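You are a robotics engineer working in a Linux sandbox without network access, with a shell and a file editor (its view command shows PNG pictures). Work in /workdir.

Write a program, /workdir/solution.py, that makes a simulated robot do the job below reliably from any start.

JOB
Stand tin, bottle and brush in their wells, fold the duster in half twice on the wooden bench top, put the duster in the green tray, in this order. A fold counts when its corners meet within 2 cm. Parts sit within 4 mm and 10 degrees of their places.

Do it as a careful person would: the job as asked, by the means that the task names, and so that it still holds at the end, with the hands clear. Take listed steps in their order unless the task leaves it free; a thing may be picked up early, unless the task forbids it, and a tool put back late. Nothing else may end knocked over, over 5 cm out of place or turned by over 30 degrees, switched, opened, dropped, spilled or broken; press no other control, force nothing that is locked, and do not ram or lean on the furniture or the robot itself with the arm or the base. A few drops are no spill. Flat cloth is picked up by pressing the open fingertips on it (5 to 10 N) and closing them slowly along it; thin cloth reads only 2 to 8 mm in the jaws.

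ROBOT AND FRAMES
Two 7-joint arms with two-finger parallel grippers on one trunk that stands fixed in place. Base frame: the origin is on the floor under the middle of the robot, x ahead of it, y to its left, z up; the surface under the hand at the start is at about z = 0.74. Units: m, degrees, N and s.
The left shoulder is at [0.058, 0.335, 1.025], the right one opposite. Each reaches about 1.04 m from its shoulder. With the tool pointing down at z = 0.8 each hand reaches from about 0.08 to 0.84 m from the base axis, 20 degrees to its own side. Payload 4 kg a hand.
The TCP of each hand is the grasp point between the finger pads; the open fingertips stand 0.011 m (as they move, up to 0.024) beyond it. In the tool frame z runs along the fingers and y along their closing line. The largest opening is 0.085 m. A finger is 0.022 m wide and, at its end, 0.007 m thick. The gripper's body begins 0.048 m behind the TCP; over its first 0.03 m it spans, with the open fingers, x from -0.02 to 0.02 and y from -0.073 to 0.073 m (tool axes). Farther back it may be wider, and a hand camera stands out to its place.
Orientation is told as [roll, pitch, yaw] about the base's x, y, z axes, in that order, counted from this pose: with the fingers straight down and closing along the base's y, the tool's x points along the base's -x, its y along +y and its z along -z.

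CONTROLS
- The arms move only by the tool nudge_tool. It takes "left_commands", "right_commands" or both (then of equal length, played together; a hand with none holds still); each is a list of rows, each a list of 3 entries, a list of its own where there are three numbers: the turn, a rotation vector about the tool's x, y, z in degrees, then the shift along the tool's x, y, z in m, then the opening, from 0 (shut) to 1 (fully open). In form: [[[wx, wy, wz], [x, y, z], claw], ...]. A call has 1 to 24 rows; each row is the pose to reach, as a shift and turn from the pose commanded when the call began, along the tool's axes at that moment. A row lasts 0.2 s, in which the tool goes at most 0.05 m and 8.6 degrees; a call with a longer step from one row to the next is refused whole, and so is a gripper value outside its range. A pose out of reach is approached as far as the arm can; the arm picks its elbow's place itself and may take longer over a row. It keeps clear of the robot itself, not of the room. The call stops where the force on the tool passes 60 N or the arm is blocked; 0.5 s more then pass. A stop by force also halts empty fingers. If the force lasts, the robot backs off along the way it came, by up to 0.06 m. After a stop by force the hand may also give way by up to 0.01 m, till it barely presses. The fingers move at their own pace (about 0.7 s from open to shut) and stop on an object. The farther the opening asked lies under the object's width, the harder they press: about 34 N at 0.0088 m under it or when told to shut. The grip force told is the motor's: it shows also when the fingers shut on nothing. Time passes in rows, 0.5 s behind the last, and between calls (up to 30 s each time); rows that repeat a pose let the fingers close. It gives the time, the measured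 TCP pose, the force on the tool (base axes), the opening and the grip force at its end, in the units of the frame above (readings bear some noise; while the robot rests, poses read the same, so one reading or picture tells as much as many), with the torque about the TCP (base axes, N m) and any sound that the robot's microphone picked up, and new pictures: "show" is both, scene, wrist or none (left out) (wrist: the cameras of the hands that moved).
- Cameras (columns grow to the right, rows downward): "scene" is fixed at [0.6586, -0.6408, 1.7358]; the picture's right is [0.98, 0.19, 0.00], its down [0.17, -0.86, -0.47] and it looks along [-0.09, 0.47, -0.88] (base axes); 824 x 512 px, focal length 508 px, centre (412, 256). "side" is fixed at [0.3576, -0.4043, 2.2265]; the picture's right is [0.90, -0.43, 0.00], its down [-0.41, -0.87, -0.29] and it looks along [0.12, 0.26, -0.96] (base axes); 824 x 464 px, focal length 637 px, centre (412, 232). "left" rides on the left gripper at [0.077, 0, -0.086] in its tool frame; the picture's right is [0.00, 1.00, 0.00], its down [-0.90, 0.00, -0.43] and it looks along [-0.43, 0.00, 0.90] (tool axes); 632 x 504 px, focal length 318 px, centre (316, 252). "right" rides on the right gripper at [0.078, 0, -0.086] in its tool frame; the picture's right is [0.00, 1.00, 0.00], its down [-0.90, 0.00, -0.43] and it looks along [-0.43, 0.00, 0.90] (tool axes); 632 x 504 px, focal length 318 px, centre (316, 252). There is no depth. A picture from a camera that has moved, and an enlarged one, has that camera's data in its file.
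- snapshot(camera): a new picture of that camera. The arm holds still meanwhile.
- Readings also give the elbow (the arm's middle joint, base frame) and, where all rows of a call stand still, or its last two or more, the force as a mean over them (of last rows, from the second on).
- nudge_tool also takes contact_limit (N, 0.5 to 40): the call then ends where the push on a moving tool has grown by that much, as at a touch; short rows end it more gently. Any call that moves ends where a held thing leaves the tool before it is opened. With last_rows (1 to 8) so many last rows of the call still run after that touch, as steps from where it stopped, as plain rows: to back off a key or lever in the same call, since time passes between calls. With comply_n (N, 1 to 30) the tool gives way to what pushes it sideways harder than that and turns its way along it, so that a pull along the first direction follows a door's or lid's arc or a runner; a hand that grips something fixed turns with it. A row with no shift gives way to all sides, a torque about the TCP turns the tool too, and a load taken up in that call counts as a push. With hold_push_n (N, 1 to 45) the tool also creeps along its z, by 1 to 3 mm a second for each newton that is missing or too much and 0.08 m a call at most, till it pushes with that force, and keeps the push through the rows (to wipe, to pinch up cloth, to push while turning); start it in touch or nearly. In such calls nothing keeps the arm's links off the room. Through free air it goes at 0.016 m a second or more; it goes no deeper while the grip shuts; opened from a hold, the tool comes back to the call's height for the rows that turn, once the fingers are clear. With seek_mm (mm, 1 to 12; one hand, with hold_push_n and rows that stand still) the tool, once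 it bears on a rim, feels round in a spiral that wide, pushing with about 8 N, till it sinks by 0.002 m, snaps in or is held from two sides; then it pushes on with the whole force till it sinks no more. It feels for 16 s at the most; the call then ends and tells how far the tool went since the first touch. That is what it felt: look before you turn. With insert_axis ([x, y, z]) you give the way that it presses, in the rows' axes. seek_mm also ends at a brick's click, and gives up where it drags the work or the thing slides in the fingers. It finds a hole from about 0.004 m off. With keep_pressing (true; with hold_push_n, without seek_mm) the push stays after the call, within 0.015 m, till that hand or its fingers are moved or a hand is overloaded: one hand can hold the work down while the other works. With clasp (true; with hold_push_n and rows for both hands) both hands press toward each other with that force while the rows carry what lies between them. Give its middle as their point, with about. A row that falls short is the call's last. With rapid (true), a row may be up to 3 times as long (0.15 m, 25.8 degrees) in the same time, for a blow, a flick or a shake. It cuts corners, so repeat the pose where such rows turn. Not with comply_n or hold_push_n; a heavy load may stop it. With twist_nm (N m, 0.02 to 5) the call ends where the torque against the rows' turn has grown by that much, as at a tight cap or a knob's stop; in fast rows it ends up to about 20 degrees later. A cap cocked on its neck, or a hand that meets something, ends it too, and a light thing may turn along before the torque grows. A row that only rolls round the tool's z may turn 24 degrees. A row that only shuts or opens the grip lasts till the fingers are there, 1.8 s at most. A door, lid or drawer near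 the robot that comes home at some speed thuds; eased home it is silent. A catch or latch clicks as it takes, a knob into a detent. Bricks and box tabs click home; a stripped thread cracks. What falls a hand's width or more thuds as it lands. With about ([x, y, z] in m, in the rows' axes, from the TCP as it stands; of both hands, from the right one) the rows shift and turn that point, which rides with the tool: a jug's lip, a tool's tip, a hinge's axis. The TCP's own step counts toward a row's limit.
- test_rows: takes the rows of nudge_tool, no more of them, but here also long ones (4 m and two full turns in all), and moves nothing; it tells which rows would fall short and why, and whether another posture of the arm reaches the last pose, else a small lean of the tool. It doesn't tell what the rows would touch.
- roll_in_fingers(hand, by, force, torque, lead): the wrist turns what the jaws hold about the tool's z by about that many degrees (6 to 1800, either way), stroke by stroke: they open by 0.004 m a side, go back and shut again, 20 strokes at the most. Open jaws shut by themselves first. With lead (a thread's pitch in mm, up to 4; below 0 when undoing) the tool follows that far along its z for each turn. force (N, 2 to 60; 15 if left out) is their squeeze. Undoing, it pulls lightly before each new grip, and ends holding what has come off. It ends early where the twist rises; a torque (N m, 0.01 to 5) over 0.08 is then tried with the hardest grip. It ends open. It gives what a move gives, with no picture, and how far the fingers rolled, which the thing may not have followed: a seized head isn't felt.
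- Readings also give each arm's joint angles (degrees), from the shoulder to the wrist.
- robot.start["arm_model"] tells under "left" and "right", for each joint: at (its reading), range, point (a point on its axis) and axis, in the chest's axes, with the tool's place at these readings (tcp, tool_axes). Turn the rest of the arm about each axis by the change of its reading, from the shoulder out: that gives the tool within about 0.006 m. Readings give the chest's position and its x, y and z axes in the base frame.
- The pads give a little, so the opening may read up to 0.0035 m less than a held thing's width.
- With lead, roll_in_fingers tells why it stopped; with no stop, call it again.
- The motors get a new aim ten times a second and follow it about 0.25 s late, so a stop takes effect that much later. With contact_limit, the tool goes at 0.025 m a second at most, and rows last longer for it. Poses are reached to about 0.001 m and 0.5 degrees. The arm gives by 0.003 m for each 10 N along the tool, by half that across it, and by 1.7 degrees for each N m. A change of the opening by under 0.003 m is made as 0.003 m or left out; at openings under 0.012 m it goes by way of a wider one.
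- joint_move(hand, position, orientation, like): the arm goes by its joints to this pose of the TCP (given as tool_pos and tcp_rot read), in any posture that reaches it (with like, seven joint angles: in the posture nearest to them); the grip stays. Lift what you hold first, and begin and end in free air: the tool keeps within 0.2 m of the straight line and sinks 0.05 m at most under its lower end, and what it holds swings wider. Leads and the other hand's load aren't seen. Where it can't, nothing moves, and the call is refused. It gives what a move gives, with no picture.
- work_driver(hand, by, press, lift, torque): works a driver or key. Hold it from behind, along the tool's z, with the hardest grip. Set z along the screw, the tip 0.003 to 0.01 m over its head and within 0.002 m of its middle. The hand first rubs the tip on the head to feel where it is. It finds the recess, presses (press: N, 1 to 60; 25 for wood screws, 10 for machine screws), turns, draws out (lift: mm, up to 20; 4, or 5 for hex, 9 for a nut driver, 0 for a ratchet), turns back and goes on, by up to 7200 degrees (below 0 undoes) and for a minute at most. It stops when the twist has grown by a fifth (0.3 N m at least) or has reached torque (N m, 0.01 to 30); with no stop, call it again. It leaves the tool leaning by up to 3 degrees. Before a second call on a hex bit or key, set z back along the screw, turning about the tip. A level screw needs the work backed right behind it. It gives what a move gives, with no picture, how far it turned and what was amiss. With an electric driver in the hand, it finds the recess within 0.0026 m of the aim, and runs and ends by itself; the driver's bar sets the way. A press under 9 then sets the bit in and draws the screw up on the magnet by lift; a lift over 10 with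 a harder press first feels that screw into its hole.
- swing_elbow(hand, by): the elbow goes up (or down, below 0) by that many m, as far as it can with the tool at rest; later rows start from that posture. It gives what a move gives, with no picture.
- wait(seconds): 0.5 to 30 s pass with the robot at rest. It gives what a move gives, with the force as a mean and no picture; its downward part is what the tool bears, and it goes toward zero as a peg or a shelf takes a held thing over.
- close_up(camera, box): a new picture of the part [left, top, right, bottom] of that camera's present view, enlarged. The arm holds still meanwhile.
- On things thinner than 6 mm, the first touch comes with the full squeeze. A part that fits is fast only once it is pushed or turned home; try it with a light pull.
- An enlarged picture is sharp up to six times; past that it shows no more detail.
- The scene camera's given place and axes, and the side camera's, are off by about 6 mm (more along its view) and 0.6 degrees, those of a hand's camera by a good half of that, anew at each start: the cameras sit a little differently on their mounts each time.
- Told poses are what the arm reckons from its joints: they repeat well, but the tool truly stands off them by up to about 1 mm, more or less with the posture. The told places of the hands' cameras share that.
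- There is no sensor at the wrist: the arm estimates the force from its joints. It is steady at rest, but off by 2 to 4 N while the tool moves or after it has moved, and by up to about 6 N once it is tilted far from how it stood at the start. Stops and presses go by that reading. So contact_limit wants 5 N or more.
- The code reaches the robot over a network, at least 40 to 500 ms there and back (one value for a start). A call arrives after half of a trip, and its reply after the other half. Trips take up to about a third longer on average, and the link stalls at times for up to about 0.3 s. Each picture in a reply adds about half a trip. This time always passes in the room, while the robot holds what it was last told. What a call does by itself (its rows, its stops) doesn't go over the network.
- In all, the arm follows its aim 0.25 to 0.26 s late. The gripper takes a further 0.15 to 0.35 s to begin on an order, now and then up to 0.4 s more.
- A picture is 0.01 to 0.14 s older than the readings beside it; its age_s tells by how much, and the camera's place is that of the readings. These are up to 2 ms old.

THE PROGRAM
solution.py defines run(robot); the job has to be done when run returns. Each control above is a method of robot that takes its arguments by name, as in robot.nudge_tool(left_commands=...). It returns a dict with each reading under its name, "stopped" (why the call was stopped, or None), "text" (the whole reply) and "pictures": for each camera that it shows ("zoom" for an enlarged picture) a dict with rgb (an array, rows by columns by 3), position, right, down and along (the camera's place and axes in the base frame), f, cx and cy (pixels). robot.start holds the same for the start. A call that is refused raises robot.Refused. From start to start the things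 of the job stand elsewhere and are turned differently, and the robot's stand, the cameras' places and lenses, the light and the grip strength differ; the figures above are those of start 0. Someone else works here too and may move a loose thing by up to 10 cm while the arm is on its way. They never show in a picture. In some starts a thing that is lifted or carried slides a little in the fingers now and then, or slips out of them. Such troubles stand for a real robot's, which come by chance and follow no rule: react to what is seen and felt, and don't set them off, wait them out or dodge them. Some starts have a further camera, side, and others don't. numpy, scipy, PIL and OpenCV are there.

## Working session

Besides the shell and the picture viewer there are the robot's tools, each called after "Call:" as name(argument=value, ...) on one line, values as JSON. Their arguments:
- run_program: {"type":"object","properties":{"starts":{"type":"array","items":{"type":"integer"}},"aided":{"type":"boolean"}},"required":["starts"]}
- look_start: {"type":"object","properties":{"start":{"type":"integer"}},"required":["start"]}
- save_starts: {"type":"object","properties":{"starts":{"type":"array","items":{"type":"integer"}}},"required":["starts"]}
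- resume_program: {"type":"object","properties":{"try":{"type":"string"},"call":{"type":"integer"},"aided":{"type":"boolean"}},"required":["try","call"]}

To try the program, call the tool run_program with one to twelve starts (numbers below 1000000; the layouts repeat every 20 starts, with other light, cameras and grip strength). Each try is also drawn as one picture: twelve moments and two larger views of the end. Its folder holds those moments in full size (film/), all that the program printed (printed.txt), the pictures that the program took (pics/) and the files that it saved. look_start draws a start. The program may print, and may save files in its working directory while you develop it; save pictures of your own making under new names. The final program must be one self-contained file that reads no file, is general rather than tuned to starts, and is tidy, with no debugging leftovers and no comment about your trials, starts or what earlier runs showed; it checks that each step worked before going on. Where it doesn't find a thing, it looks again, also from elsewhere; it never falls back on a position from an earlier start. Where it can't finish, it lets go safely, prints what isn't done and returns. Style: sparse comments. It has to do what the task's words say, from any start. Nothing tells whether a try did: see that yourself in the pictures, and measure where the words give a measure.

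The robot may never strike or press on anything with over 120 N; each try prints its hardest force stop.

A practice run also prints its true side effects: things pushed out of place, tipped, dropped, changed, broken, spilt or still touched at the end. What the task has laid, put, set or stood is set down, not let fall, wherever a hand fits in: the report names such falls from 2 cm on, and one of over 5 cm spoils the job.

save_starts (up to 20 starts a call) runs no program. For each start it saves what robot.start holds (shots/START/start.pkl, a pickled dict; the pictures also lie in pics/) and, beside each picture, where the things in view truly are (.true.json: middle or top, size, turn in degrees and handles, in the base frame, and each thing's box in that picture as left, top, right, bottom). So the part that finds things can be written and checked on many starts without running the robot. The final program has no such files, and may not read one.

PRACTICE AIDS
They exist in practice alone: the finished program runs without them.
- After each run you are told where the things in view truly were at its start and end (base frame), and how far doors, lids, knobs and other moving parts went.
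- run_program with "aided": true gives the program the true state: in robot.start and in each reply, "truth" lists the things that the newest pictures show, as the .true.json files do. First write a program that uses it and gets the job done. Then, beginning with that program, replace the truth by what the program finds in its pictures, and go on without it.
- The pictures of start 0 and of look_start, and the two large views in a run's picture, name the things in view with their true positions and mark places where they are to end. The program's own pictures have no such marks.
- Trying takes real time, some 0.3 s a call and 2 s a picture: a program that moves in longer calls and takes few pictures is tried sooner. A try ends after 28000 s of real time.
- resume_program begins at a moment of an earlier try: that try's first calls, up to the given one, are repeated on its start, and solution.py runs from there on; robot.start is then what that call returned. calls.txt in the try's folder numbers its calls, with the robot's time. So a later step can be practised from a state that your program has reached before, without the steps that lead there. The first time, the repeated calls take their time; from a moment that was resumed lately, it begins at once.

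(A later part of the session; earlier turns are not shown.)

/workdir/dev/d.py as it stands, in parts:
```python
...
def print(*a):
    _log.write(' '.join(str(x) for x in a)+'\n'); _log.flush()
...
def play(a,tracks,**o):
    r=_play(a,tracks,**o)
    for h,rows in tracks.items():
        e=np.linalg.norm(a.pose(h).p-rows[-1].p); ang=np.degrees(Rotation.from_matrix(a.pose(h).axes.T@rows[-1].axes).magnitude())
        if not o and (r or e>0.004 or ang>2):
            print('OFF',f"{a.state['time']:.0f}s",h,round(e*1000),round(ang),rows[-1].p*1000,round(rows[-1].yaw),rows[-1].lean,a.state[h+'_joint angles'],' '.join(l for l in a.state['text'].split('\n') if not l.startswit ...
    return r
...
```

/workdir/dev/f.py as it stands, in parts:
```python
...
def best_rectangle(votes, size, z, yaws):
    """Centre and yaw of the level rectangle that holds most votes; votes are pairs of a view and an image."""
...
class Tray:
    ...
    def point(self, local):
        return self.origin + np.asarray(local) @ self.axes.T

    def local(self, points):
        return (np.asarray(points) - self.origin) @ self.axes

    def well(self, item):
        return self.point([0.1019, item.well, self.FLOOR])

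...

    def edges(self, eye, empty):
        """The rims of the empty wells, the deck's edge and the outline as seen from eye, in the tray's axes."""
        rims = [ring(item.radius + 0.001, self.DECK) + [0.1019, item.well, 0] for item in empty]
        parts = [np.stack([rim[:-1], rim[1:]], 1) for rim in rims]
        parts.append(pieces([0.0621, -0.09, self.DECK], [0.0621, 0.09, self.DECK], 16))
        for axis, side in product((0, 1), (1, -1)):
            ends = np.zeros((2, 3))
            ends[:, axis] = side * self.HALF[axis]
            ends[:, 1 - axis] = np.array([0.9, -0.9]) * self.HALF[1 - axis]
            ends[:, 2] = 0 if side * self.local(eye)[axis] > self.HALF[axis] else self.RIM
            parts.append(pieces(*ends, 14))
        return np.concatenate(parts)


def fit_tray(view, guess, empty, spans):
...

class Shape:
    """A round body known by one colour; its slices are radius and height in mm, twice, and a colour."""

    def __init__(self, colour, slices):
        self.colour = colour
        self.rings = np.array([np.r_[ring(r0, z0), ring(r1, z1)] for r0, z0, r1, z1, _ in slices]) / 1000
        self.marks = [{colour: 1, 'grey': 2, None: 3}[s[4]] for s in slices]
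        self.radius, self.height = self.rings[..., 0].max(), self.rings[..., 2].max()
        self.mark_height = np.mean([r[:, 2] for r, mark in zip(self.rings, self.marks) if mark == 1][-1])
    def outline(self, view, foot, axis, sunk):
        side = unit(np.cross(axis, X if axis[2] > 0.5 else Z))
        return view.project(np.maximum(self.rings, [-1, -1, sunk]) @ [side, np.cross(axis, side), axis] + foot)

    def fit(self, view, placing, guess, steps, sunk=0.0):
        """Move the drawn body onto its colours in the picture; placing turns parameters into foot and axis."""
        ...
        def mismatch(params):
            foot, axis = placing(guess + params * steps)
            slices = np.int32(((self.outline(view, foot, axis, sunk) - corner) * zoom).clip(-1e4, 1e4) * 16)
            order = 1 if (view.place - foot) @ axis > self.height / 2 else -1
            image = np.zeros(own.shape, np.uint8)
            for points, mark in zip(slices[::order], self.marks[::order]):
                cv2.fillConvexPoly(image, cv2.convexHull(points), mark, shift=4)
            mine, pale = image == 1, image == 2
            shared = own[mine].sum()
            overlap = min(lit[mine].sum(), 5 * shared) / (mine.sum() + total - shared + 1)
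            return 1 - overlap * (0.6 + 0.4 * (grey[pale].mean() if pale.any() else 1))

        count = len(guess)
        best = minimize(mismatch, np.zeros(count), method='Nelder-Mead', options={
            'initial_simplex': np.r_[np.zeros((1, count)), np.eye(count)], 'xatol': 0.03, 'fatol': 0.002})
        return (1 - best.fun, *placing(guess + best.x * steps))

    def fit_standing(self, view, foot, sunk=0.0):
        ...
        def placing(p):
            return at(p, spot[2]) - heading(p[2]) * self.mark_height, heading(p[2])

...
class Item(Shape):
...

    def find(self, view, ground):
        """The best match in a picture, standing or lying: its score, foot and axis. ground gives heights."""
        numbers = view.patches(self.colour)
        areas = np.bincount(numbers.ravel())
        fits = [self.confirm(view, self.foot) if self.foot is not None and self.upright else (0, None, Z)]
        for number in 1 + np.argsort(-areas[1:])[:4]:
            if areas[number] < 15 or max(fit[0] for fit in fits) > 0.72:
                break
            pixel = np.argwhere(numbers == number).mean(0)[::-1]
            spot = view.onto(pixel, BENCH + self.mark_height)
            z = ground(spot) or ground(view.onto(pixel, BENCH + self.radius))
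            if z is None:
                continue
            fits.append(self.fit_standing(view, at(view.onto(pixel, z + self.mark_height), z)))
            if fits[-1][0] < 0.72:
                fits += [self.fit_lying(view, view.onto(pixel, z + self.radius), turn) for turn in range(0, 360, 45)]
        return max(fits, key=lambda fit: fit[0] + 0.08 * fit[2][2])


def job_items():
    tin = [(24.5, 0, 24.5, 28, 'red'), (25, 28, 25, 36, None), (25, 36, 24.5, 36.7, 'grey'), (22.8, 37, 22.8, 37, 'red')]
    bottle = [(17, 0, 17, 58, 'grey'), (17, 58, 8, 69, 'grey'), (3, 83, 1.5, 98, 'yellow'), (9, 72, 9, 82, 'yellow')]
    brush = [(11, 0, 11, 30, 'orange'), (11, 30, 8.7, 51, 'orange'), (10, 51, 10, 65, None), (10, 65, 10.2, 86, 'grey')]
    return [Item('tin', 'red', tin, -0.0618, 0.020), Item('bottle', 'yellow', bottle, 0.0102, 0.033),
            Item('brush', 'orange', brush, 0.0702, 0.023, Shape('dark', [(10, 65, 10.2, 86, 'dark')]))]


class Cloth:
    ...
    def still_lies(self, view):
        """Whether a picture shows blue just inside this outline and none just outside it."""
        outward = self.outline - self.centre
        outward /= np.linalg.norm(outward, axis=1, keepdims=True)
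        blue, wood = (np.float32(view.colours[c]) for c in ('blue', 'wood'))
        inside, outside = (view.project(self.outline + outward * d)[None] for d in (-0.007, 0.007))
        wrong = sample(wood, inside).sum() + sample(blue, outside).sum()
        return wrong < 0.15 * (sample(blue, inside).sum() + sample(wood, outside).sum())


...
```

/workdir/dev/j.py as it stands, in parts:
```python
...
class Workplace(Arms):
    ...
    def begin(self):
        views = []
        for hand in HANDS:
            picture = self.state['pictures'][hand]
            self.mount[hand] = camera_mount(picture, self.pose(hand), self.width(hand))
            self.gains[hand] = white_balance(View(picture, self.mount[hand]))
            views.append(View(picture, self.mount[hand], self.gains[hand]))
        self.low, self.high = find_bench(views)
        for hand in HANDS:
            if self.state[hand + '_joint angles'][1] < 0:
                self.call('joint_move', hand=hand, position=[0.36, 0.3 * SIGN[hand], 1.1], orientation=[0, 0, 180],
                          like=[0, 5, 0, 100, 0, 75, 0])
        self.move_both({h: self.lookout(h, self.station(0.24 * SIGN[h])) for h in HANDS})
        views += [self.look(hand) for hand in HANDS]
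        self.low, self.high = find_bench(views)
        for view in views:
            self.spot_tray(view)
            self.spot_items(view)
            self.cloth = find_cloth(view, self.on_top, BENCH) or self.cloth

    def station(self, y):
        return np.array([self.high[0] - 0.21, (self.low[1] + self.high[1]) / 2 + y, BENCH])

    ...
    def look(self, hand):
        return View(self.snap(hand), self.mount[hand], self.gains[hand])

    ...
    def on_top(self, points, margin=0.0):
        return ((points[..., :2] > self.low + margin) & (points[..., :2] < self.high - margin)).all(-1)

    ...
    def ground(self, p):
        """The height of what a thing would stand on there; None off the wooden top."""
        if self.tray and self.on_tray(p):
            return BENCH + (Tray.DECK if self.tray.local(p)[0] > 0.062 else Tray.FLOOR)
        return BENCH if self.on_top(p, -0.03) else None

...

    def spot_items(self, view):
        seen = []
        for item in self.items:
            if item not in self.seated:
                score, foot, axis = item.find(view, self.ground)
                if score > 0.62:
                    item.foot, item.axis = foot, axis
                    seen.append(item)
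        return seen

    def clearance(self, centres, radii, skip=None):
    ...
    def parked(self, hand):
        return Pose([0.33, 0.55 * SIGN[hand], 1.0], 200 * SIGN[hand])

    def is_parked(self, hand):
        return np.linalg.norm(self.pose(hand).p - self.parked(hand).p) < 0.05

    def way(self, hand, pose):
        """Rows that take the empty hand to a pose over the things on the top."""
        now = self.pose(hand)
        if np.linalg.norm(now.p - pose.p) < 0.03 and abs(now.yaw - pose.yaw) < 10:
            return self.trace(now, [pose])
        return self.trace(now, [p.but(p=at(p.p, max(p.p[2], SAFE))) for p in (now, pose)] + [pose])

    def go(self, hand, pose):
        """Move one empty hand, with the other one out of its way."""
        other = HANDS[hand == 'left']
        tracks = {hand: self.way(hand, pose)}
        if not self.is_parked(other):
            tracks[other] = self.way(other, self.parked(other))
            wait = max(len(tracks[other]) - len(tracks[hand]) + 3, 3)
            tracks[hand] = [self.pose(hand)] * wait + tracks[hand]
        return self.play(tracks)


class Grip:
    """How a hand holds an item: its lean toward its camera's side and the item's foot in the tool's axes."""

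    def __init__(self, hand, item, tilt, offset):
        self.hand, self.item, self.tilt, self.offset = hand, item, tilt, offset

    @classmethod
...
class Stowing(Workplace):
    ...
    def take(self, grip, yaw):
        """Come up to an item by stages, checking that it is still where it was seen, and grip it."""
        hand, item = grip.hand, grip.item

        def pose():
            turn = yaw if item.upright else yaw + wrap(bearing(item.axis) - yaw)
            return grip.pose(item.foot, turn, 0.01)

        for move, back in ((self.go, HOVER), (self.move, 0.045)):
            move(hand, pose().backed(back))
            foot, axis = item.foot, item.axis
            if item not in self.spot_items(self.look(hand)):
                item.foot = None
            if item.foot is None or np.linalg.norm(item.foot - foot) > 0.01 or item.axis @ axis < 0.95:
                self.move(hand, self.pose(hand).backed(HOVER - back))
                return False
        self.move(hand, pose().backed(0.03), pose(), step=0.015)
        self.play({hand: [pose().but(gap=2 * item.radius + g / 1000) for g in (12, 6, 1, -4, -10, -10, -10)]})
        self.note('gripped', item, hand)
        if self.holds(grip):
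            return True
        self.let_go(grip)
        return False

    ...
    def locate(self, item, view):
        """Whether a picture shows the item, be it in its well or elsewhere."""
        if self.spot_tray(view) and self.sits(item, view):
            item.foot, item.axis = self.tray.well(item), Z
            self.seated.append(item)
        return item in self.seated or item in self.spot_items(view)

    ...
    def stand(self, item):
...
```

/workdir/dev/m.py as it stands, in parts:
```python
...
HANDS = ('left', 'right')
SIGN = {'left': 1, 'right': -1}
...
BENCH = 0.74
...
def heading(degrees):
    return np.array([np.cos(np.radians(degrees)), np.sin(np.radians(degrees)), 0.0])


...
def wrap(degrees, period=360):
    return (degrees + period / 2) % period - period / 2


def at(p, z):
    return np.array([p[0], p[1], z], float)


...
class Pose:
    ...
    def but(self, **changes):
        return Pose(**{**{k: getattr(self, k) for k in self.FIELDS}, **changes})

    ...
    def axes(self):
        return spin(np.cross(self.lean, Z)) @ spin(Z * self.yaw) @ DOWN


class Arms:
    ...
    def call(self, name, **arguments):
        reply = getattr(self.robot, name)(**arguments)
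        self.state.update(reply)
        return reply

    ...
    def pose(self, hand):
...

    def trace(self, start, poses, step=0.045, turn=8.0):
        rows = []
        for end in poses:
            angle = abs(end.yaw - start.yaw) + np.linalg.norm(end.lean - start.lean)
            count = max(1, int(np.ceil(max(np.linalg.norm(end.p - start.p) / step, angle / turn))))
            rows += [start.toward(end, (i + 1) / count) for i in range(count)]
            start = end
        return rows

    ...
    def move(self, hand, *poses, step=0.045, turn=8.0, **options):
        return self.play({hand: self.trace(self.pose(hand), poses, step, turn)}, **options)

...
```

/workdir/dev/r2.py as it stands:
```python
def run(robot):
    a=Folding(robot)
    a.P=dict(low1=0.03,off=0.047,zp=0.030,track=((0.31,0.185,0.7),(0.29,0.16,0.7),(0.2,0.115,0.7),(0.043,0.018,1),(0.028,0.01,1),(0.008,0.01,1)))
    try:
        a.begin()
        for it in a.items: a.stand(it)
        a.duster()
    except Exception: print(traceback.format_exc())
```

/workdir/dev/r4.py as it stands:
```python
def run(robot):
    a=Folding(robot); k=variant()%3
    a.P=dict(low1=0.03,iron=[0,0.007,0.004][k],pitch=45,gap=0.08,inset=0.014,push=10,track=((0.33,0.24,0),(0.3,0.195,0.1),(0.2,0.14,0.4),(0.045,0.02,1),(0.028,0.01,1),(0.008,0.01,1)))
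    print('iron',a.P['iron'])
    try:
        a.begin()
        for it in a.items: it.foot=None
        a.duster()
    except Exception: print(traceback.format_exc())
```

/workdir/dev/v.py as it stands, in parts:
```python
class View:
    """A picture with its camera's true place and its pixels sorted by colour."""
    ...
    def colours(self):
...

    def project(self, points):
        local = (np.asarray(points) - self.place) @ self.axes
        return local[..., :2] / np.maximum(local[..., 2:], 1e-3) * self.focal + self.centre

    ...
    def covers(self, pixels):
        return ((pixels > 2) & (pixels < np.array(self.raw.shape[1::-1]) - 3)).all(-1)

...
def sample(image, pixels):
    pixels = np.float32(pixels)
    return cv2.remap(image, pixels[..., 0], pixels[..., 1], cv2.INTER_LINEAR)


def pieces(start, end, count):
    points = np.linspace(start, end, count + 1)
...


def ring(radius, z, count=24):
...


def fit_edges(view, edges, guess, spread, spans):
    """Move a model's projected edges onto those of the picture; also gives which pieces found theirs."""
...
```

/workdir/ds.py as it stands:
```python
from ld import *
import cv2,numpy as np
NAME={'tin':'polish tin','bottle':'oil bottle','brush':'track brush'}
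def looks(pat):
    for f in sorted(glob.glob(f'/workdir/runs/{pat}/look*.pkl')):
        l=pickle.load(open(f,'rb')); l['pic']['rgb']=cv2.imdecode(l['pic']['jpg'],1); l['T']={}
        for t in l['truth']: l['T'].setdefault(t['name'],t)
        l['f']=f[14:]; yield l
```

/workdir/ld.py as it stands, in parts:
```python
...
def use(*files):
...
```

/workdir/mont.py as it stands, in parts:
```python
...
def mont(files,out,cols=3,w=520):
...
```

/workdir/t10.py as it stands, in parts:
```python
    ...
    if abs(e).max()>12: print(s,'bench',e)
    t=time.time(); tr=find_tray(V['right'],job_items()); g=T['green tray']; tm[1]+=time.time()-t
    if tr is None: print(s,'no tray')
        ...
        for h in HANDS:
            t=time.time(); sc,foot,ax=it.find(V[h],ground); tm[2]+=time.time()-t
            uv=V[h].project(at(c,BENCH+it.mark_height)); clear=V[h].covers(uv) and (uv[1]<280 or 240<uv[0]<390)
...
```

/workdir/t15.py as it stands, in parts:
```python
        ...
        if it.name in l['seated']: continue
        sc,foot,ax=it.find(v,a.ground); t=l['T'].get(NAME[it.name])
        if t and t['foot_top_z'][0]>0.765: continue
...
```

View /workdir/v/m.png

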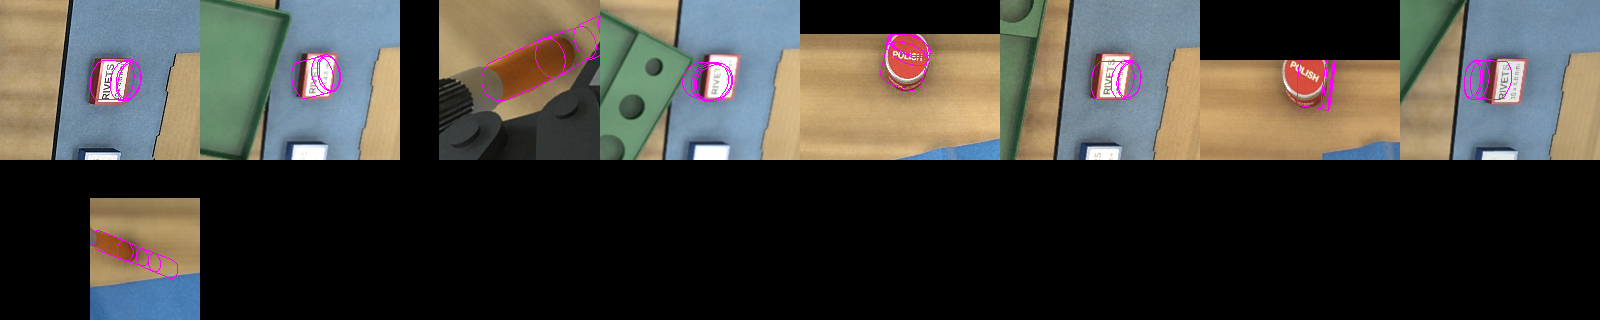

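```bash
cd /workdir && python3 - <<'E'
def sub(f,a,b,n=1):
    s=open(f).read(); assert s.count(a)>=1,(f,a); open(f,'w').write(s.replace(a,b))
sub('dev/f.py',"""        return (1 - best.fun, *placing(guess + best.x * steps))
""","""        foot, axis = placing(guess + best.x * steps)
        return (1 - best.fun) * (view.covers(self.outline(view, foot, axis, sunk)).mean() > 0.97), foot, axis
""")
sub('dev/f.py',"def find(self, view, ground):","def find(self, view, ground, may_lie):")
sub('dev/f.py',"""            if fits[-1][0] < 0.72:
""","""            if may_lie and fits[-1][0] < 0.72:
""")
sub('dev/f.py',"""        return max(fits, key=lambda fit: fit[0] + 0.08 * fit[2][2])
""","""        fits = [fit for fit in fits if not fit[0] or ground(fit[1] + fit[2] * self.height / 2)]
        return max(fits, key=lambda fit: fit[0] + 0.08 * fit[2][2], default=(0, None, Z))
""")
sub('dev/j.py',"return BENCH if self.on_top(p, -0.03) else None","return BENCH if self.on_top(p, -0.01) else None")
sub('dev/j.py',"""    def spot_items(self, view):
        seen = []
        for item in self.items:
            if item not in self.seated:
                score, foot, axis = item.find(view, self.ground)
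                if score > 0.62:
                    item.foot, item.axis = foot, axis
                    seen.append(item)
        return seen
""","""    def spot_items(self, view, sought=None):
        \"\"\"Note where the loose items are; tells whether the sought one is among them.\"\"\"
        seen = []
        for item in self.items:
            if item not in self.seated:
                score, foot, axis = item.find(view, self.ground, item is sought)
                if score > (0.62 if item is sought else 0.68):
                    item.foot, item.axis = foot, axis
                    seen.append(item)
        return sought in seen
""")
sub('dev/j.py',"if item not in self.spot_items(self.look(hand)):","if not self.spot_items(self.look(hand), item):")
sub('dev/j.py',"return item in self.seated or item in self.spot_items(view)","return item in self.seated or self.spot_items(view, item)")
sub('t15.py',"it.find(v,a.ground)","it.find(v,a.ground,True)")
sub('t10.py',"it.find(V[h],ground)","it.find(V[h],ground,False)")
E
python3 t15.py '020_*'; python3 t10.py | tail; cat > t16.py <<'E'
from ds import *
globals().update(use('m.py','v.py','f.py','j.py'))
np.set_printoptions(precision=2,suppress=True,linewidth=200)
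from mont import mont
ims=[];E=[]
for pat in sys.argv[1:]:
  for l in looks(pat):
    g=l['T'].get('green tray')
    if not g or not l['tray'] or l['width']>0.055 or l['width']<0.015: continue
    v=View(l['pic'],l['mount'],l['gains']); true=Tray(*g['centre'][:2],g['yaw']); empty=[i for i in job_items() if i.name not in l['seated']]
    if not empty or np.linalg.norm((v.place-true.well(empty[0]))[:2])>0.12: continue
    t,q,ag=fit_tray(v,Tray(*l['tray']),empty,(7,4,2,2)); e=(t.well(empty[0])-true.well(empty[0]))[:2]*1000
    sh=[max(fit_tray(v,Tray(*(np.array(l['tray'])+np.r_[heading(b)[:2]*d,0])),empty,(7,4,2,2))[1:]) for b in range(0,360,45) for d in (0.015,0.04,0.08)]
    print(len(ims),l['f'],empty[0].name,round(q,2),round(ag,2),e,'moved',round(max(sh),2)); im=v.raw[...,::-1].copy()
    for p in v.project(t.point(t.edges(v.place,empty).mean(1))): cv2.circle(im,np.int32(p.clip(-99,999)),2,(255,0,255),-1)
    ims.append(im)
if ims: mont(ims[:24],'v/m.png',6,320)
E
python3 t16.py '020_*'
```

```text
0 020_start165/look007.pkl bottle 0.57 [-12.99 -58.1 ] [0.46 0.89 0.  ] [0.65 0.37 0.76]
1 020_start165/look009.pkl brush 0.59 [-22.94   5.59] [ 0.95 -0.3   0.  ] [0.63 0.35 0.75]
2 020_start165/look012.pkl brush 0.6 [-20.     5.58] [ 0.94 -0.34  0.  ] [0.63 0.35 0.75]
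3 020_start166/look004.pkl brush 0.77 [-23.15  12.22] [ 0.91 -0.42  0.  ] [0.58 0.3  0.75]
4 020_start166/look012.pkl brush 0.58 [-25.3    3.72] [ 0.99 -0.1   0.  ] [0.58 0.29 0.75]
5 020_start175/look001.pkl tin 0.67 [-10.87  25.15] [ 0.06 -1.    0.  ] [0.64 0.27 0.77]
6 020_start178/look002.pkl brush 0.85 [ 7.7  24.57] [-0.36 -0.93  0.  ] [0.74 0.05 0.75]
tin 24 [0.52 0.17 0.92] [1.38 1.51 0.07] [0.67 0.83 0.89]
bottle 21 [-0.17  0.69  0.83] [1.93 1.09 0.08] [0.66 0.68 0.74]
brush 25 [ 0.12 -0.16  0.85] [1.5  1.01 0.06] [0.74 0.75 0.79]
8 left brush missed 0.47 [354.65 122.86]
10 left bottle missed 0 [289.53  23.1 ]
11 right tin 0.82 [2.93 4.5 ] [0. 0. 1.] [597.22 365.06] False
128 left brush missed 0 [194.22  18.15]
bench 40 [0.52 1.3 ] [1.75 1.52] [-4. -1.]
tray 40 [-0.22 -0.04  0.13  0.99] [0.8  0.73 0.31 0.02] [-1.96 -1.73 -0.54  0.9 ]
tin 41 [0.1  0.22 0.85] [0.96 0.57 0.06] [-2.11 -1.3   0.73]
bottle 40 [0.72 0.45 0.81] [1.28 1.02 0.05] [-2.55 -1.08  0.67]
brush 40 [0.06 0.22 0.85] [0.95 0.73 0.05] [-1.95 -2.17  0.7 ]
[0.06 0.58 0.19]
0 020_start165/look016.pkl tin 0.88 0.86 [-0.03 -1.76] moved 0.5
1 020_start165/look023.pkl bottle 1.0 0.97 [-0.63  0.72] moved 0.66
2 020_start165/look024.pkl bottle 0.81 0.82 [-0.39  0.37] moved 0.69
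3 020_start165/look030.pkl brush 0.9 0.88 [ 1.48 -0.36] moved 0.83
4 020_start165/look031.pkl brush 0.82 0.89 [ 1.57 -0.24] moved 0.91
5 020_start166/look005.pkl tin 0.38 0.62 [-0.    0.81] moved 0.5
6 020_start166/look006.pkl tin 0.31 0.63 [1.28 0.29] moved 0.48
7 020_start166/look010.pkl tin 0.8 0.72 [1.51 0.77] moved 0.49
8 020_start166/look014.pkl bottle 0.46 0.71 [1.77 1.37] moved 0.66
9 020_start166/look015.pkl bottle 0.9 0.91 [1.47 0.63] moved 0.63
10 020_start166/look018.pkl brush 0.75 0.77 [ 0.02 -0.18] moved 0.63
11 020_start166/look019.pkl brush 0.78 0.88 [-0.05 -0.39] moved 0.66
12 020_start178/look010.pkl tin 0.92 0.75 [-0.46  1.44] moved 0.49
13 020_start178/look017.pkl bottle 0.61 0.77 [-2.72  0.56] moved 0.57
14 020_start178/look018.pkl bottle 0.92 0.92 [-2.56  1.99] moved 0.52
15 020_start178/look021.pkl brush 0.76 0.86 [-1.78  1.92] moved 0.83
16 020_start178/look022.pkl brush 0.87 0.82 [-2.06  2.22] moved 0.72
```

View /workdir/v/m.png

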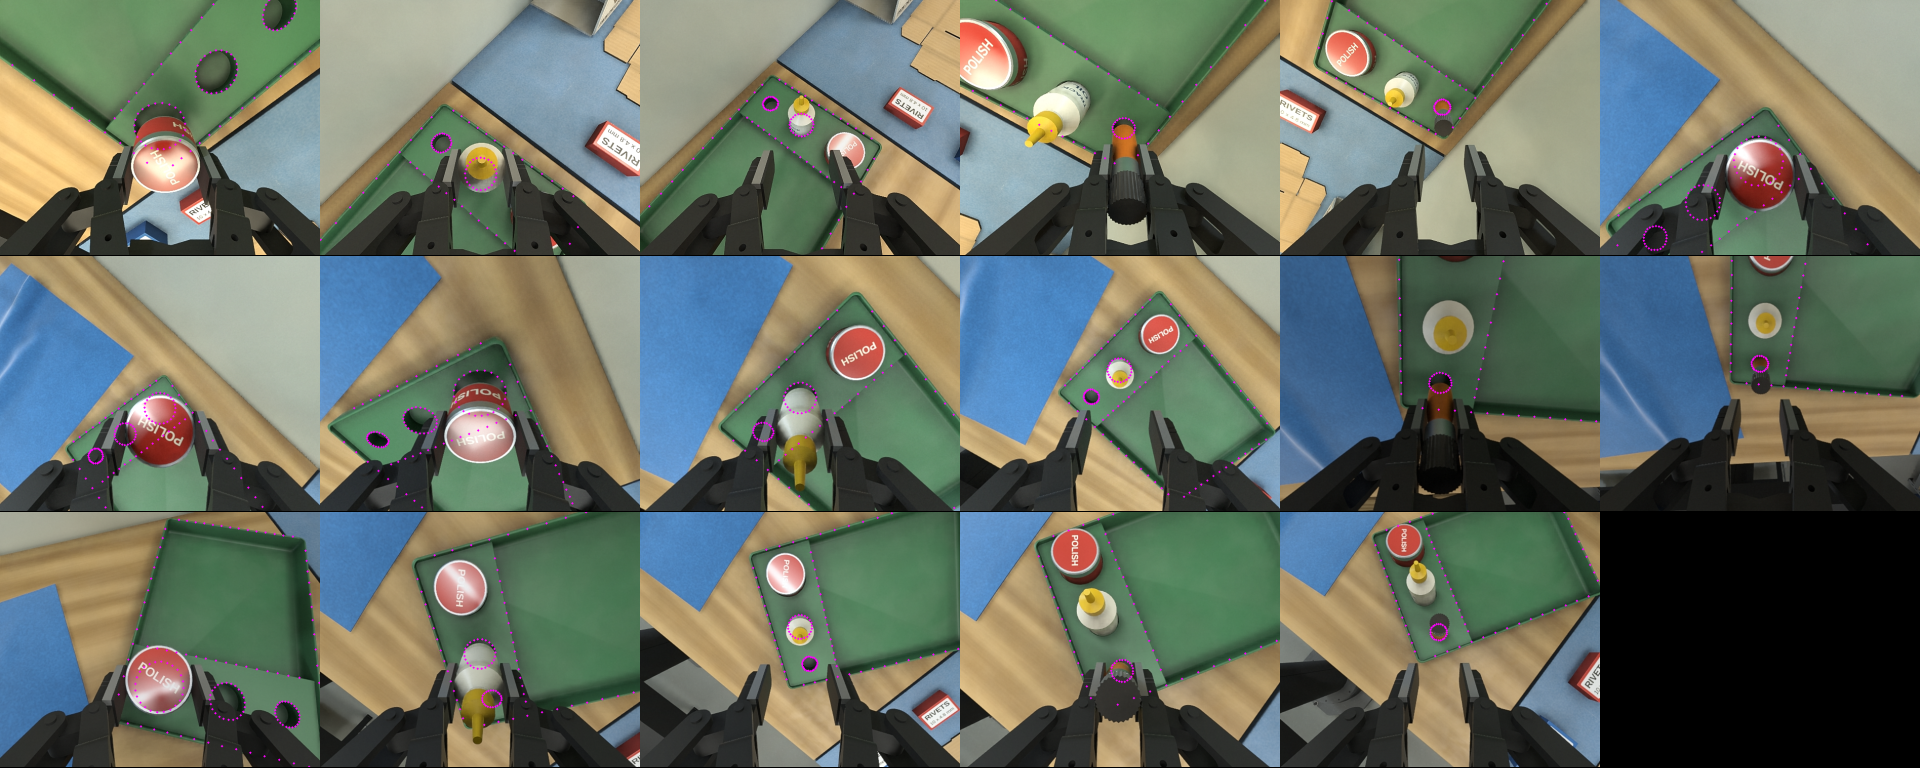

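```bash
cd /workdir && python3 - <<'E'
def sub(f,a,b,n=1):
    s=open(f).read(); assert s.count(a)>=1,(f,a); open(f,'w').write(s.replace(a,b))
s=open('dev/f.py').read()
a=s.index("    def edges(self, eye, empty)"); b=s.index("class Shape")
s=s[:a]+'''    def outline(self, eye, margin=0.0):
        """The four sides as seen from eye, in the tray's axes."""
        sides = []
        for axis, side in product((0, 1), (1, -1)):
            ends = np.zeros((2, 3))
            ends[:, axis] = side * (self.HALF[axis] + margin)
            ends[:, 1 - axis] = np.array([0.9, -0.9]) * self.HALF[1 - axis]
            ends[:, 2] = 0 if side * self.local(eye)[axis] > self.HALF[axis] else self.RIM
            sides.append(pieces(*ends, 14))
        return np.array(sides)

    def deck_edges(self, empty):
        rims = [ring(item.radius + 0.001, self.DECK) + [0.1019, item.well, 0] for item in empty]
        parts = [np.stack([rim[:-1], rim[1:]], 1) for rim in rims]
        return np.concatenate(parts + [pieces([0.0621, -0.09, self.DECK], [0.0621, 0.09, self.DECK], 16)])

    def shows_in(self, view):
        """Whether the green in a picture ends at this outline, on two sides that meet at least."""
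        inside, outside = (view.project(self.point(self.outline(view.place, d).mean(2))) for d in (-0.005, 0.005))
        right = (view.has('green', inside) & ~view.has('green', outside) & ~view.has('dark', outside)).sum(1)
        wrong = (view.has('wood', inside) | view.has('green', outside)).sum(1)
        return min(right[:2].max(), right[2:].max()) > 2 and (wrong < 1.5 + 0.2 * right).all()


def fit_tray(view, guess, empty, spans):
    """The tray moved onto the picture's edges, and the share of the deck's edges that were found."""
    deck = guess.deck_edges(empty)
    model = np.concatenate([deck, *guess.outline(view.place)])
    found, hits = fit_edges(view, lambda p: view.project(Tray(*p).point(model)), np.r_[guess.origin[:2], guess.yaw],
                            np.array([0.01, 0.01, 3]), spans)
    tray = Tray(*found)
    seen = view.has('green', view.project(tray.point(deck.mean(1)))[None])[0]
    return tray, (hits[:len(deck)] & seen).sum() / max(seen.sum(), 12)


def find_tray(view, empty, guess=None):
    if guess is not None:
        tray, _ = fit_tray(view, guess, empty, (7, 4, 2, 2))
        if tray.shows_in(view):
            return tray
    votes = [(view, 1.0 * view.colours['green'] - view.colours['wood'])]
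    centre, yaw = best_rectangle(votes, Tray.HALF * 2 + 0.004, BENCH + 0.018, range(0, 180, 3))
    fits = [fit_tray(view, Tray(*centre[:2], yaw + turn), empty, (9, 6, 4, 2, 2)) for turn in (0, 180)]
    tray, quality = max(fits, key=lambda fit: fit[1])
    return tray if quality > 0.6 and tray.shows_in(view) else None


'''+s[b:]
open('dev/f.py','w').write(s)
sub('dev/v.py',"""    def project(self, points):""","""    def has(self, colour, pixels):
        return sample(np.float32(self.colours[colour]), pixels) > 0.5

    def project(self, points):""")
sub('dev/f.py',"""            return 1 - overlap * (0.6""","""            overlap *= ((slices > 0) & (slices < size * zoom * 16)).all(-1).mean()
            return 1 - overlap * (0.6""")
sub('dev/f.py',"""        blue, wood = (np.float32(view.colours[c]) for c in ('blue', 'wood'))
        inside, outside = (view.project(self.outline + outward * d)[None] for d in (-0.007, 0.007))
        wrong = sample(wood, inside).sum() + sample(blue, outside).sum()
        return wrong < 0.15 * (sample(blue, inside).sum() + sample(wood, outside).sum())""","""        inside, outside = (view.project(self.outline + outward * d)[None] for d in (-0.008, 0.008))
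        wrong = view.has('wood', inside) | view.has('blue', outside)
        return wrong.sum() < 0.25 * (view.has('blue', inside) & view.has('wood', outside)).sum()""")
E
cat > t16.py <<'E'
from ds import *
globals().update(use('m.py','v.py','f.py','j.py'))
np.set_printoptions(precision=2,suppress=True,linewidth=200)
from mont import mont
ims=[];E=[];n=0
for pat in sys.argv[1:]:
  for l in looks(pat):
    g=l['T'].get('green tray')
    if not g or not l['tray']: continue
    v=View(l['pic'],l['mount'],l['gains']); true=Tray(*g['centre'][:2],g['yaw']); empty=[i for i in job_items() if i.name not in l['seated']]
    if v.colours['green'].mean()<0.02: continue
    t=find_tray(v,empty,Tray(*l['tray'])); n+=1
    e=t and np.r_[(t.origin-true.origin)[:2]*1000,wrap(t.yaw-true.yaw)]
    bad=[]
    if n%3==0:
      for b in range(0,360,90):
        for d in (0.015,0.05):
            f=fit_tray(v,Tray(*(np.array(l['tray'])+np.r_[heading(true.yaw+b)[:2]*d,0])),empty,(7,4,2,2))[0]
            if f.shows_in(v) and np.linalg.norm(f.origin-true.origin)>0.004: bad.append((b,d,round(np.linalg.norm(f.origin-true.origin)*1000)))
    if t: E.append(e)
    if t is None or abs(e).max()>3 or bad:
        print(len(ims),l['f'],round(l['width'],3),e,bad); im=v.raw[...,::-1].copy()
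        for p in v.project((t or true).point(true.outline(v.place).mean(2))).reshape(-1,2): cv2.circle(im,np.int32(p.clip(-99,999)),2,(255,0,255),-1)
        ims.append(im)
E=np.array(E); print(n,len(E),E.mean(0),E.std(0))
if ims: mont(ims[:24],'v/m.png',6,320)
E
time python3 t16.py '020_*'; cp v/m.png v/m2.png; python3 t15.py '020_*'; python3 t10.py | tail -7
```

```text
0 020_start165/look013.pkl 0.06 None []
1 020_start165/look015.pkl 0.068 None []
2 020_start165/look036.pkl 0.081 None []
3 020_start166/look005.pkl 0.05 None []
4 020_start166/look006.pkl 0.05 None []
5 020_start166/look022.pkl 0.04 None []
6 020_start178/look004.pkl 0.085 [-0.64  3.42  0.25] []
7 020_start178/look005.pkl 0.085 [-1.2   3.38  0.2 ] []
8 020_start178/look006.pkl 0.085 [-0.28  3.51  0.28] []
9 020_start178/look023.pkl 0.085 [-3.83 -0.74 -0.17] []
10 020_start178/look025.pkl 0.04 [-2.4   1.76 -0.03] [(270, 0.015, 6)]
11 020_start178/look026.pkl 0.085 [-1.25 -4.35 -0.37] []
12 020_start178/look028.pkl 0.085 [-4.29  0.31 -0.23] []
13 020_start178/look029.pkl 0.081 [-3.11  3.86 -0.25] []
54 48 [-0.72 -0.03 -0.  ] [1.45 1.78 0.24]
0 020_start165/look009.pkl brush 0.59 [-22.94   5.59] [ 0.95 -0.3   0.  ] [0.63 0.35 0.75]
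1 020_start165/look012.pkl brush 0.6 [-19.08   1.61] [ 0.99 -0.17  0.  ] [0.63 0.35 0.75]
2 020_start166/look004.pkl brush 0.66 [-22.55  14.88] [ 0.83 -0.55  0.  ] [0.59 0.3  0.75]
3 020_start166/look012.pkl brush 0.58 [-23.97   4.59] [ 0.99 -0.13  0.  ] [0.58 0.29 0.75]
tin 25 [0.33 0.27 0.91] [1.7  1.56 0.09] [0.62 0.69 0.87]
bottle 21 [-0.17  0.69  0.83] [1.93 1.09 0.08] [0.66 0.68 0.74]
brush 25 [ 0.11 -0.13  0.85] [1.5  0.98 0.06] [0.74 0.75 0.79]
128 left brush missed 0 [194.22  18.15]
bench 40 [0.52 1.3 ] [1.75 1.52] [-4. -1.]
tray 40 [-0.22 -0.04  0.13  0.99] [0.8  0.73 0.31 0.01] [-1.96 -1.73 -0.54  0.93]
tin 41 [0.1  0.22 0.85] [0.96 0.57 0.06] [-2.11 -1.3   0.73]
bottle 40 [0.72 0.45 0.81] [1.28 1.02 0.05] [-2.55 -1.08  0.67]
brush 40 [0.05 0.21 0.85] [0.95 0.73 0.05] [-1.95 -2.17  0.7 ]
[0.05 0.48 0.18]
real	0m11.606s
user	0m11.316s
sys	0m0.698s
```

View /workdir/v/m2.png

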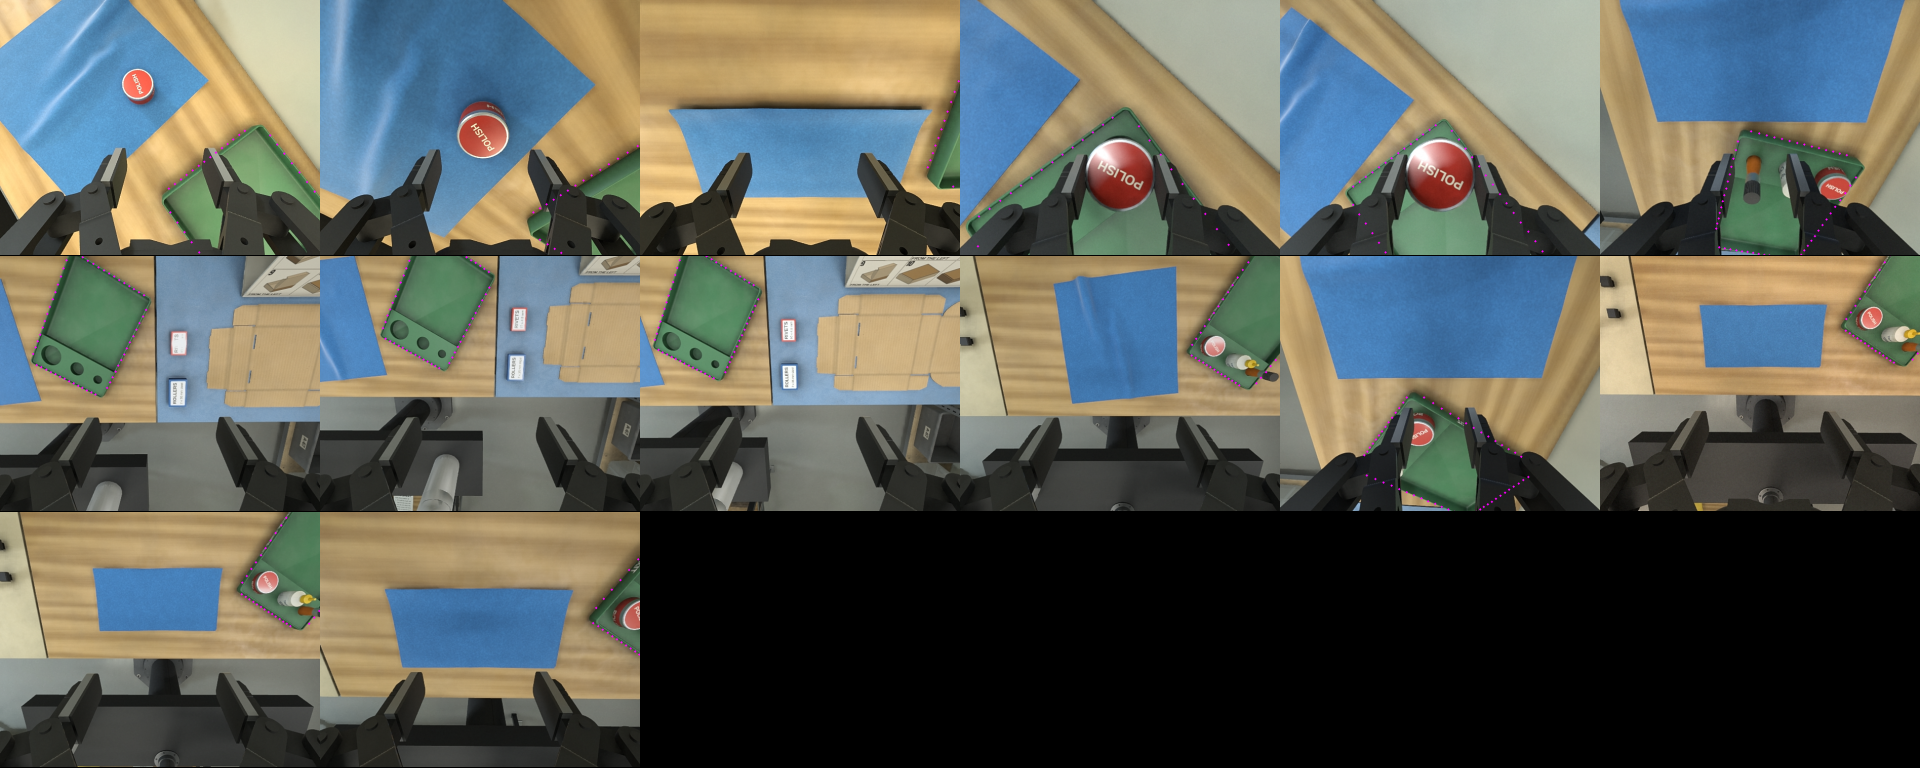

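```bash
cd /workdir && python3 - <<'E'
def sub(f,a,b,n=1):
    s=open(f).read(); assert s.count(a)>=1,(f,a); open(f,'w').write(s.replace(a,b))
sub('dev/f.py',"np.array([0.9, -0.9]) * self.HALF[1 - axis]","np.array([1, -1]) * (self.HALF[1 - axis] - 0.008)")
sub('dev/f.py',"sides.append(pieces(*ends, 14))","sides.append(pieces(*ends, 28))")
sub('dev/f.py',"(wrong < 1.5 + 0.2 * right)","(wrong < 2.5 + 0.2 * right)")
sub('dev/j.py',"""                self.call('joint_move', hand=hand, position=[0.36, 0.3 * SIGN[hand], 1.1], orientation=[0, 0, 180],
                          like=[0, 5, 0, 100, 0, 75, 0])
""","""                self.unwind(hand)
""")
sub('dev/j.py',"""    def station(self, y):""","""    def unwind(self, hand):
        \"\"\"Bring an arm into its usual posture, high over the top.\"\"\"
        print('unwind', hand, self.state[hand + '_joint angles'])
        now = self.pose(hand)
        if now.p[2] < 0.98:
            self.move(hand, now.but(p=at(now.p, 1.0)))
        self.call('joint_move', hand=hand, position=[0.36, 0.3 * SIGN[hand], 1.1], orientation=[0, 0, 180],
                  like=[0, 5, 0, 100, 0, 75, 0])

    def station(self, y):""")
sub('dev/j.py',"""        other = HANDS[hand == 'left']
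        tracks = {hand: self.way(hand, pose)}
        if not self.is_parked(other):
            tracks[other] = self.way(other, self.parked(other))
            wait = max(len(tracks[other]) - len(tracks[hand]) + 3, 3)
            tracks[hand] = [self.pose(hand)] * wait + tracks[hand]
        return self.play(tracks)
""","""        other = HANDS[hand == 'left']
        for again in (False, True):
            for h in (other, hand):
                if self.state[h + '_joint angles'][5] < 0 or again and h == hand:
                    self.unwind(h)
            tracks = {hand: self.way(hand, pose)}
            if not self.is_parked(other):
                tracks[other] = self.way(other, self.parked(other))
                wait = max(len(tracks[other]) - len(tracks[hand]) + 3, 3)
                tracks[hand] = [self.pose(hand)] * wait + tracks[hand]
            self.play(tracks)
            if self.is_at(hand, pose):
                return True
        return False
""")
sub('dev/m.py',"""    def trace(self""","""    def is_at(self, hand, pose):
        now = self.pose(hand)
        return np.linalg.norm(now.p - pose.p) < 0.01 and np.linalg.norm(now.axes - pose.axes) < 0.1

    def trace(self""")
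sub('dev/r4.py',"for it in a.items: it.foot=None","for it in a.items: a.stand(it)")
sub('lg.sh','${@}','"${@}"')
E
python3 t16.py '020_*' | head -5; ./mk.sh dev/m.py dev/v.py dev/f.py dev/j.py dev/c.py dev/d.py dev/r4.py
```

```text
0 020_start165/look013.pkl 0.06 None []
1 020_start165/look014.pkl 0.068 [-0.79 -3.01  0.13] []
2 020_start165/look015.pkl 0.068 None []
3 020_start165/look034.pkl 0.04 None []
4 020_start165/look036.pkl 0.081 None []
```

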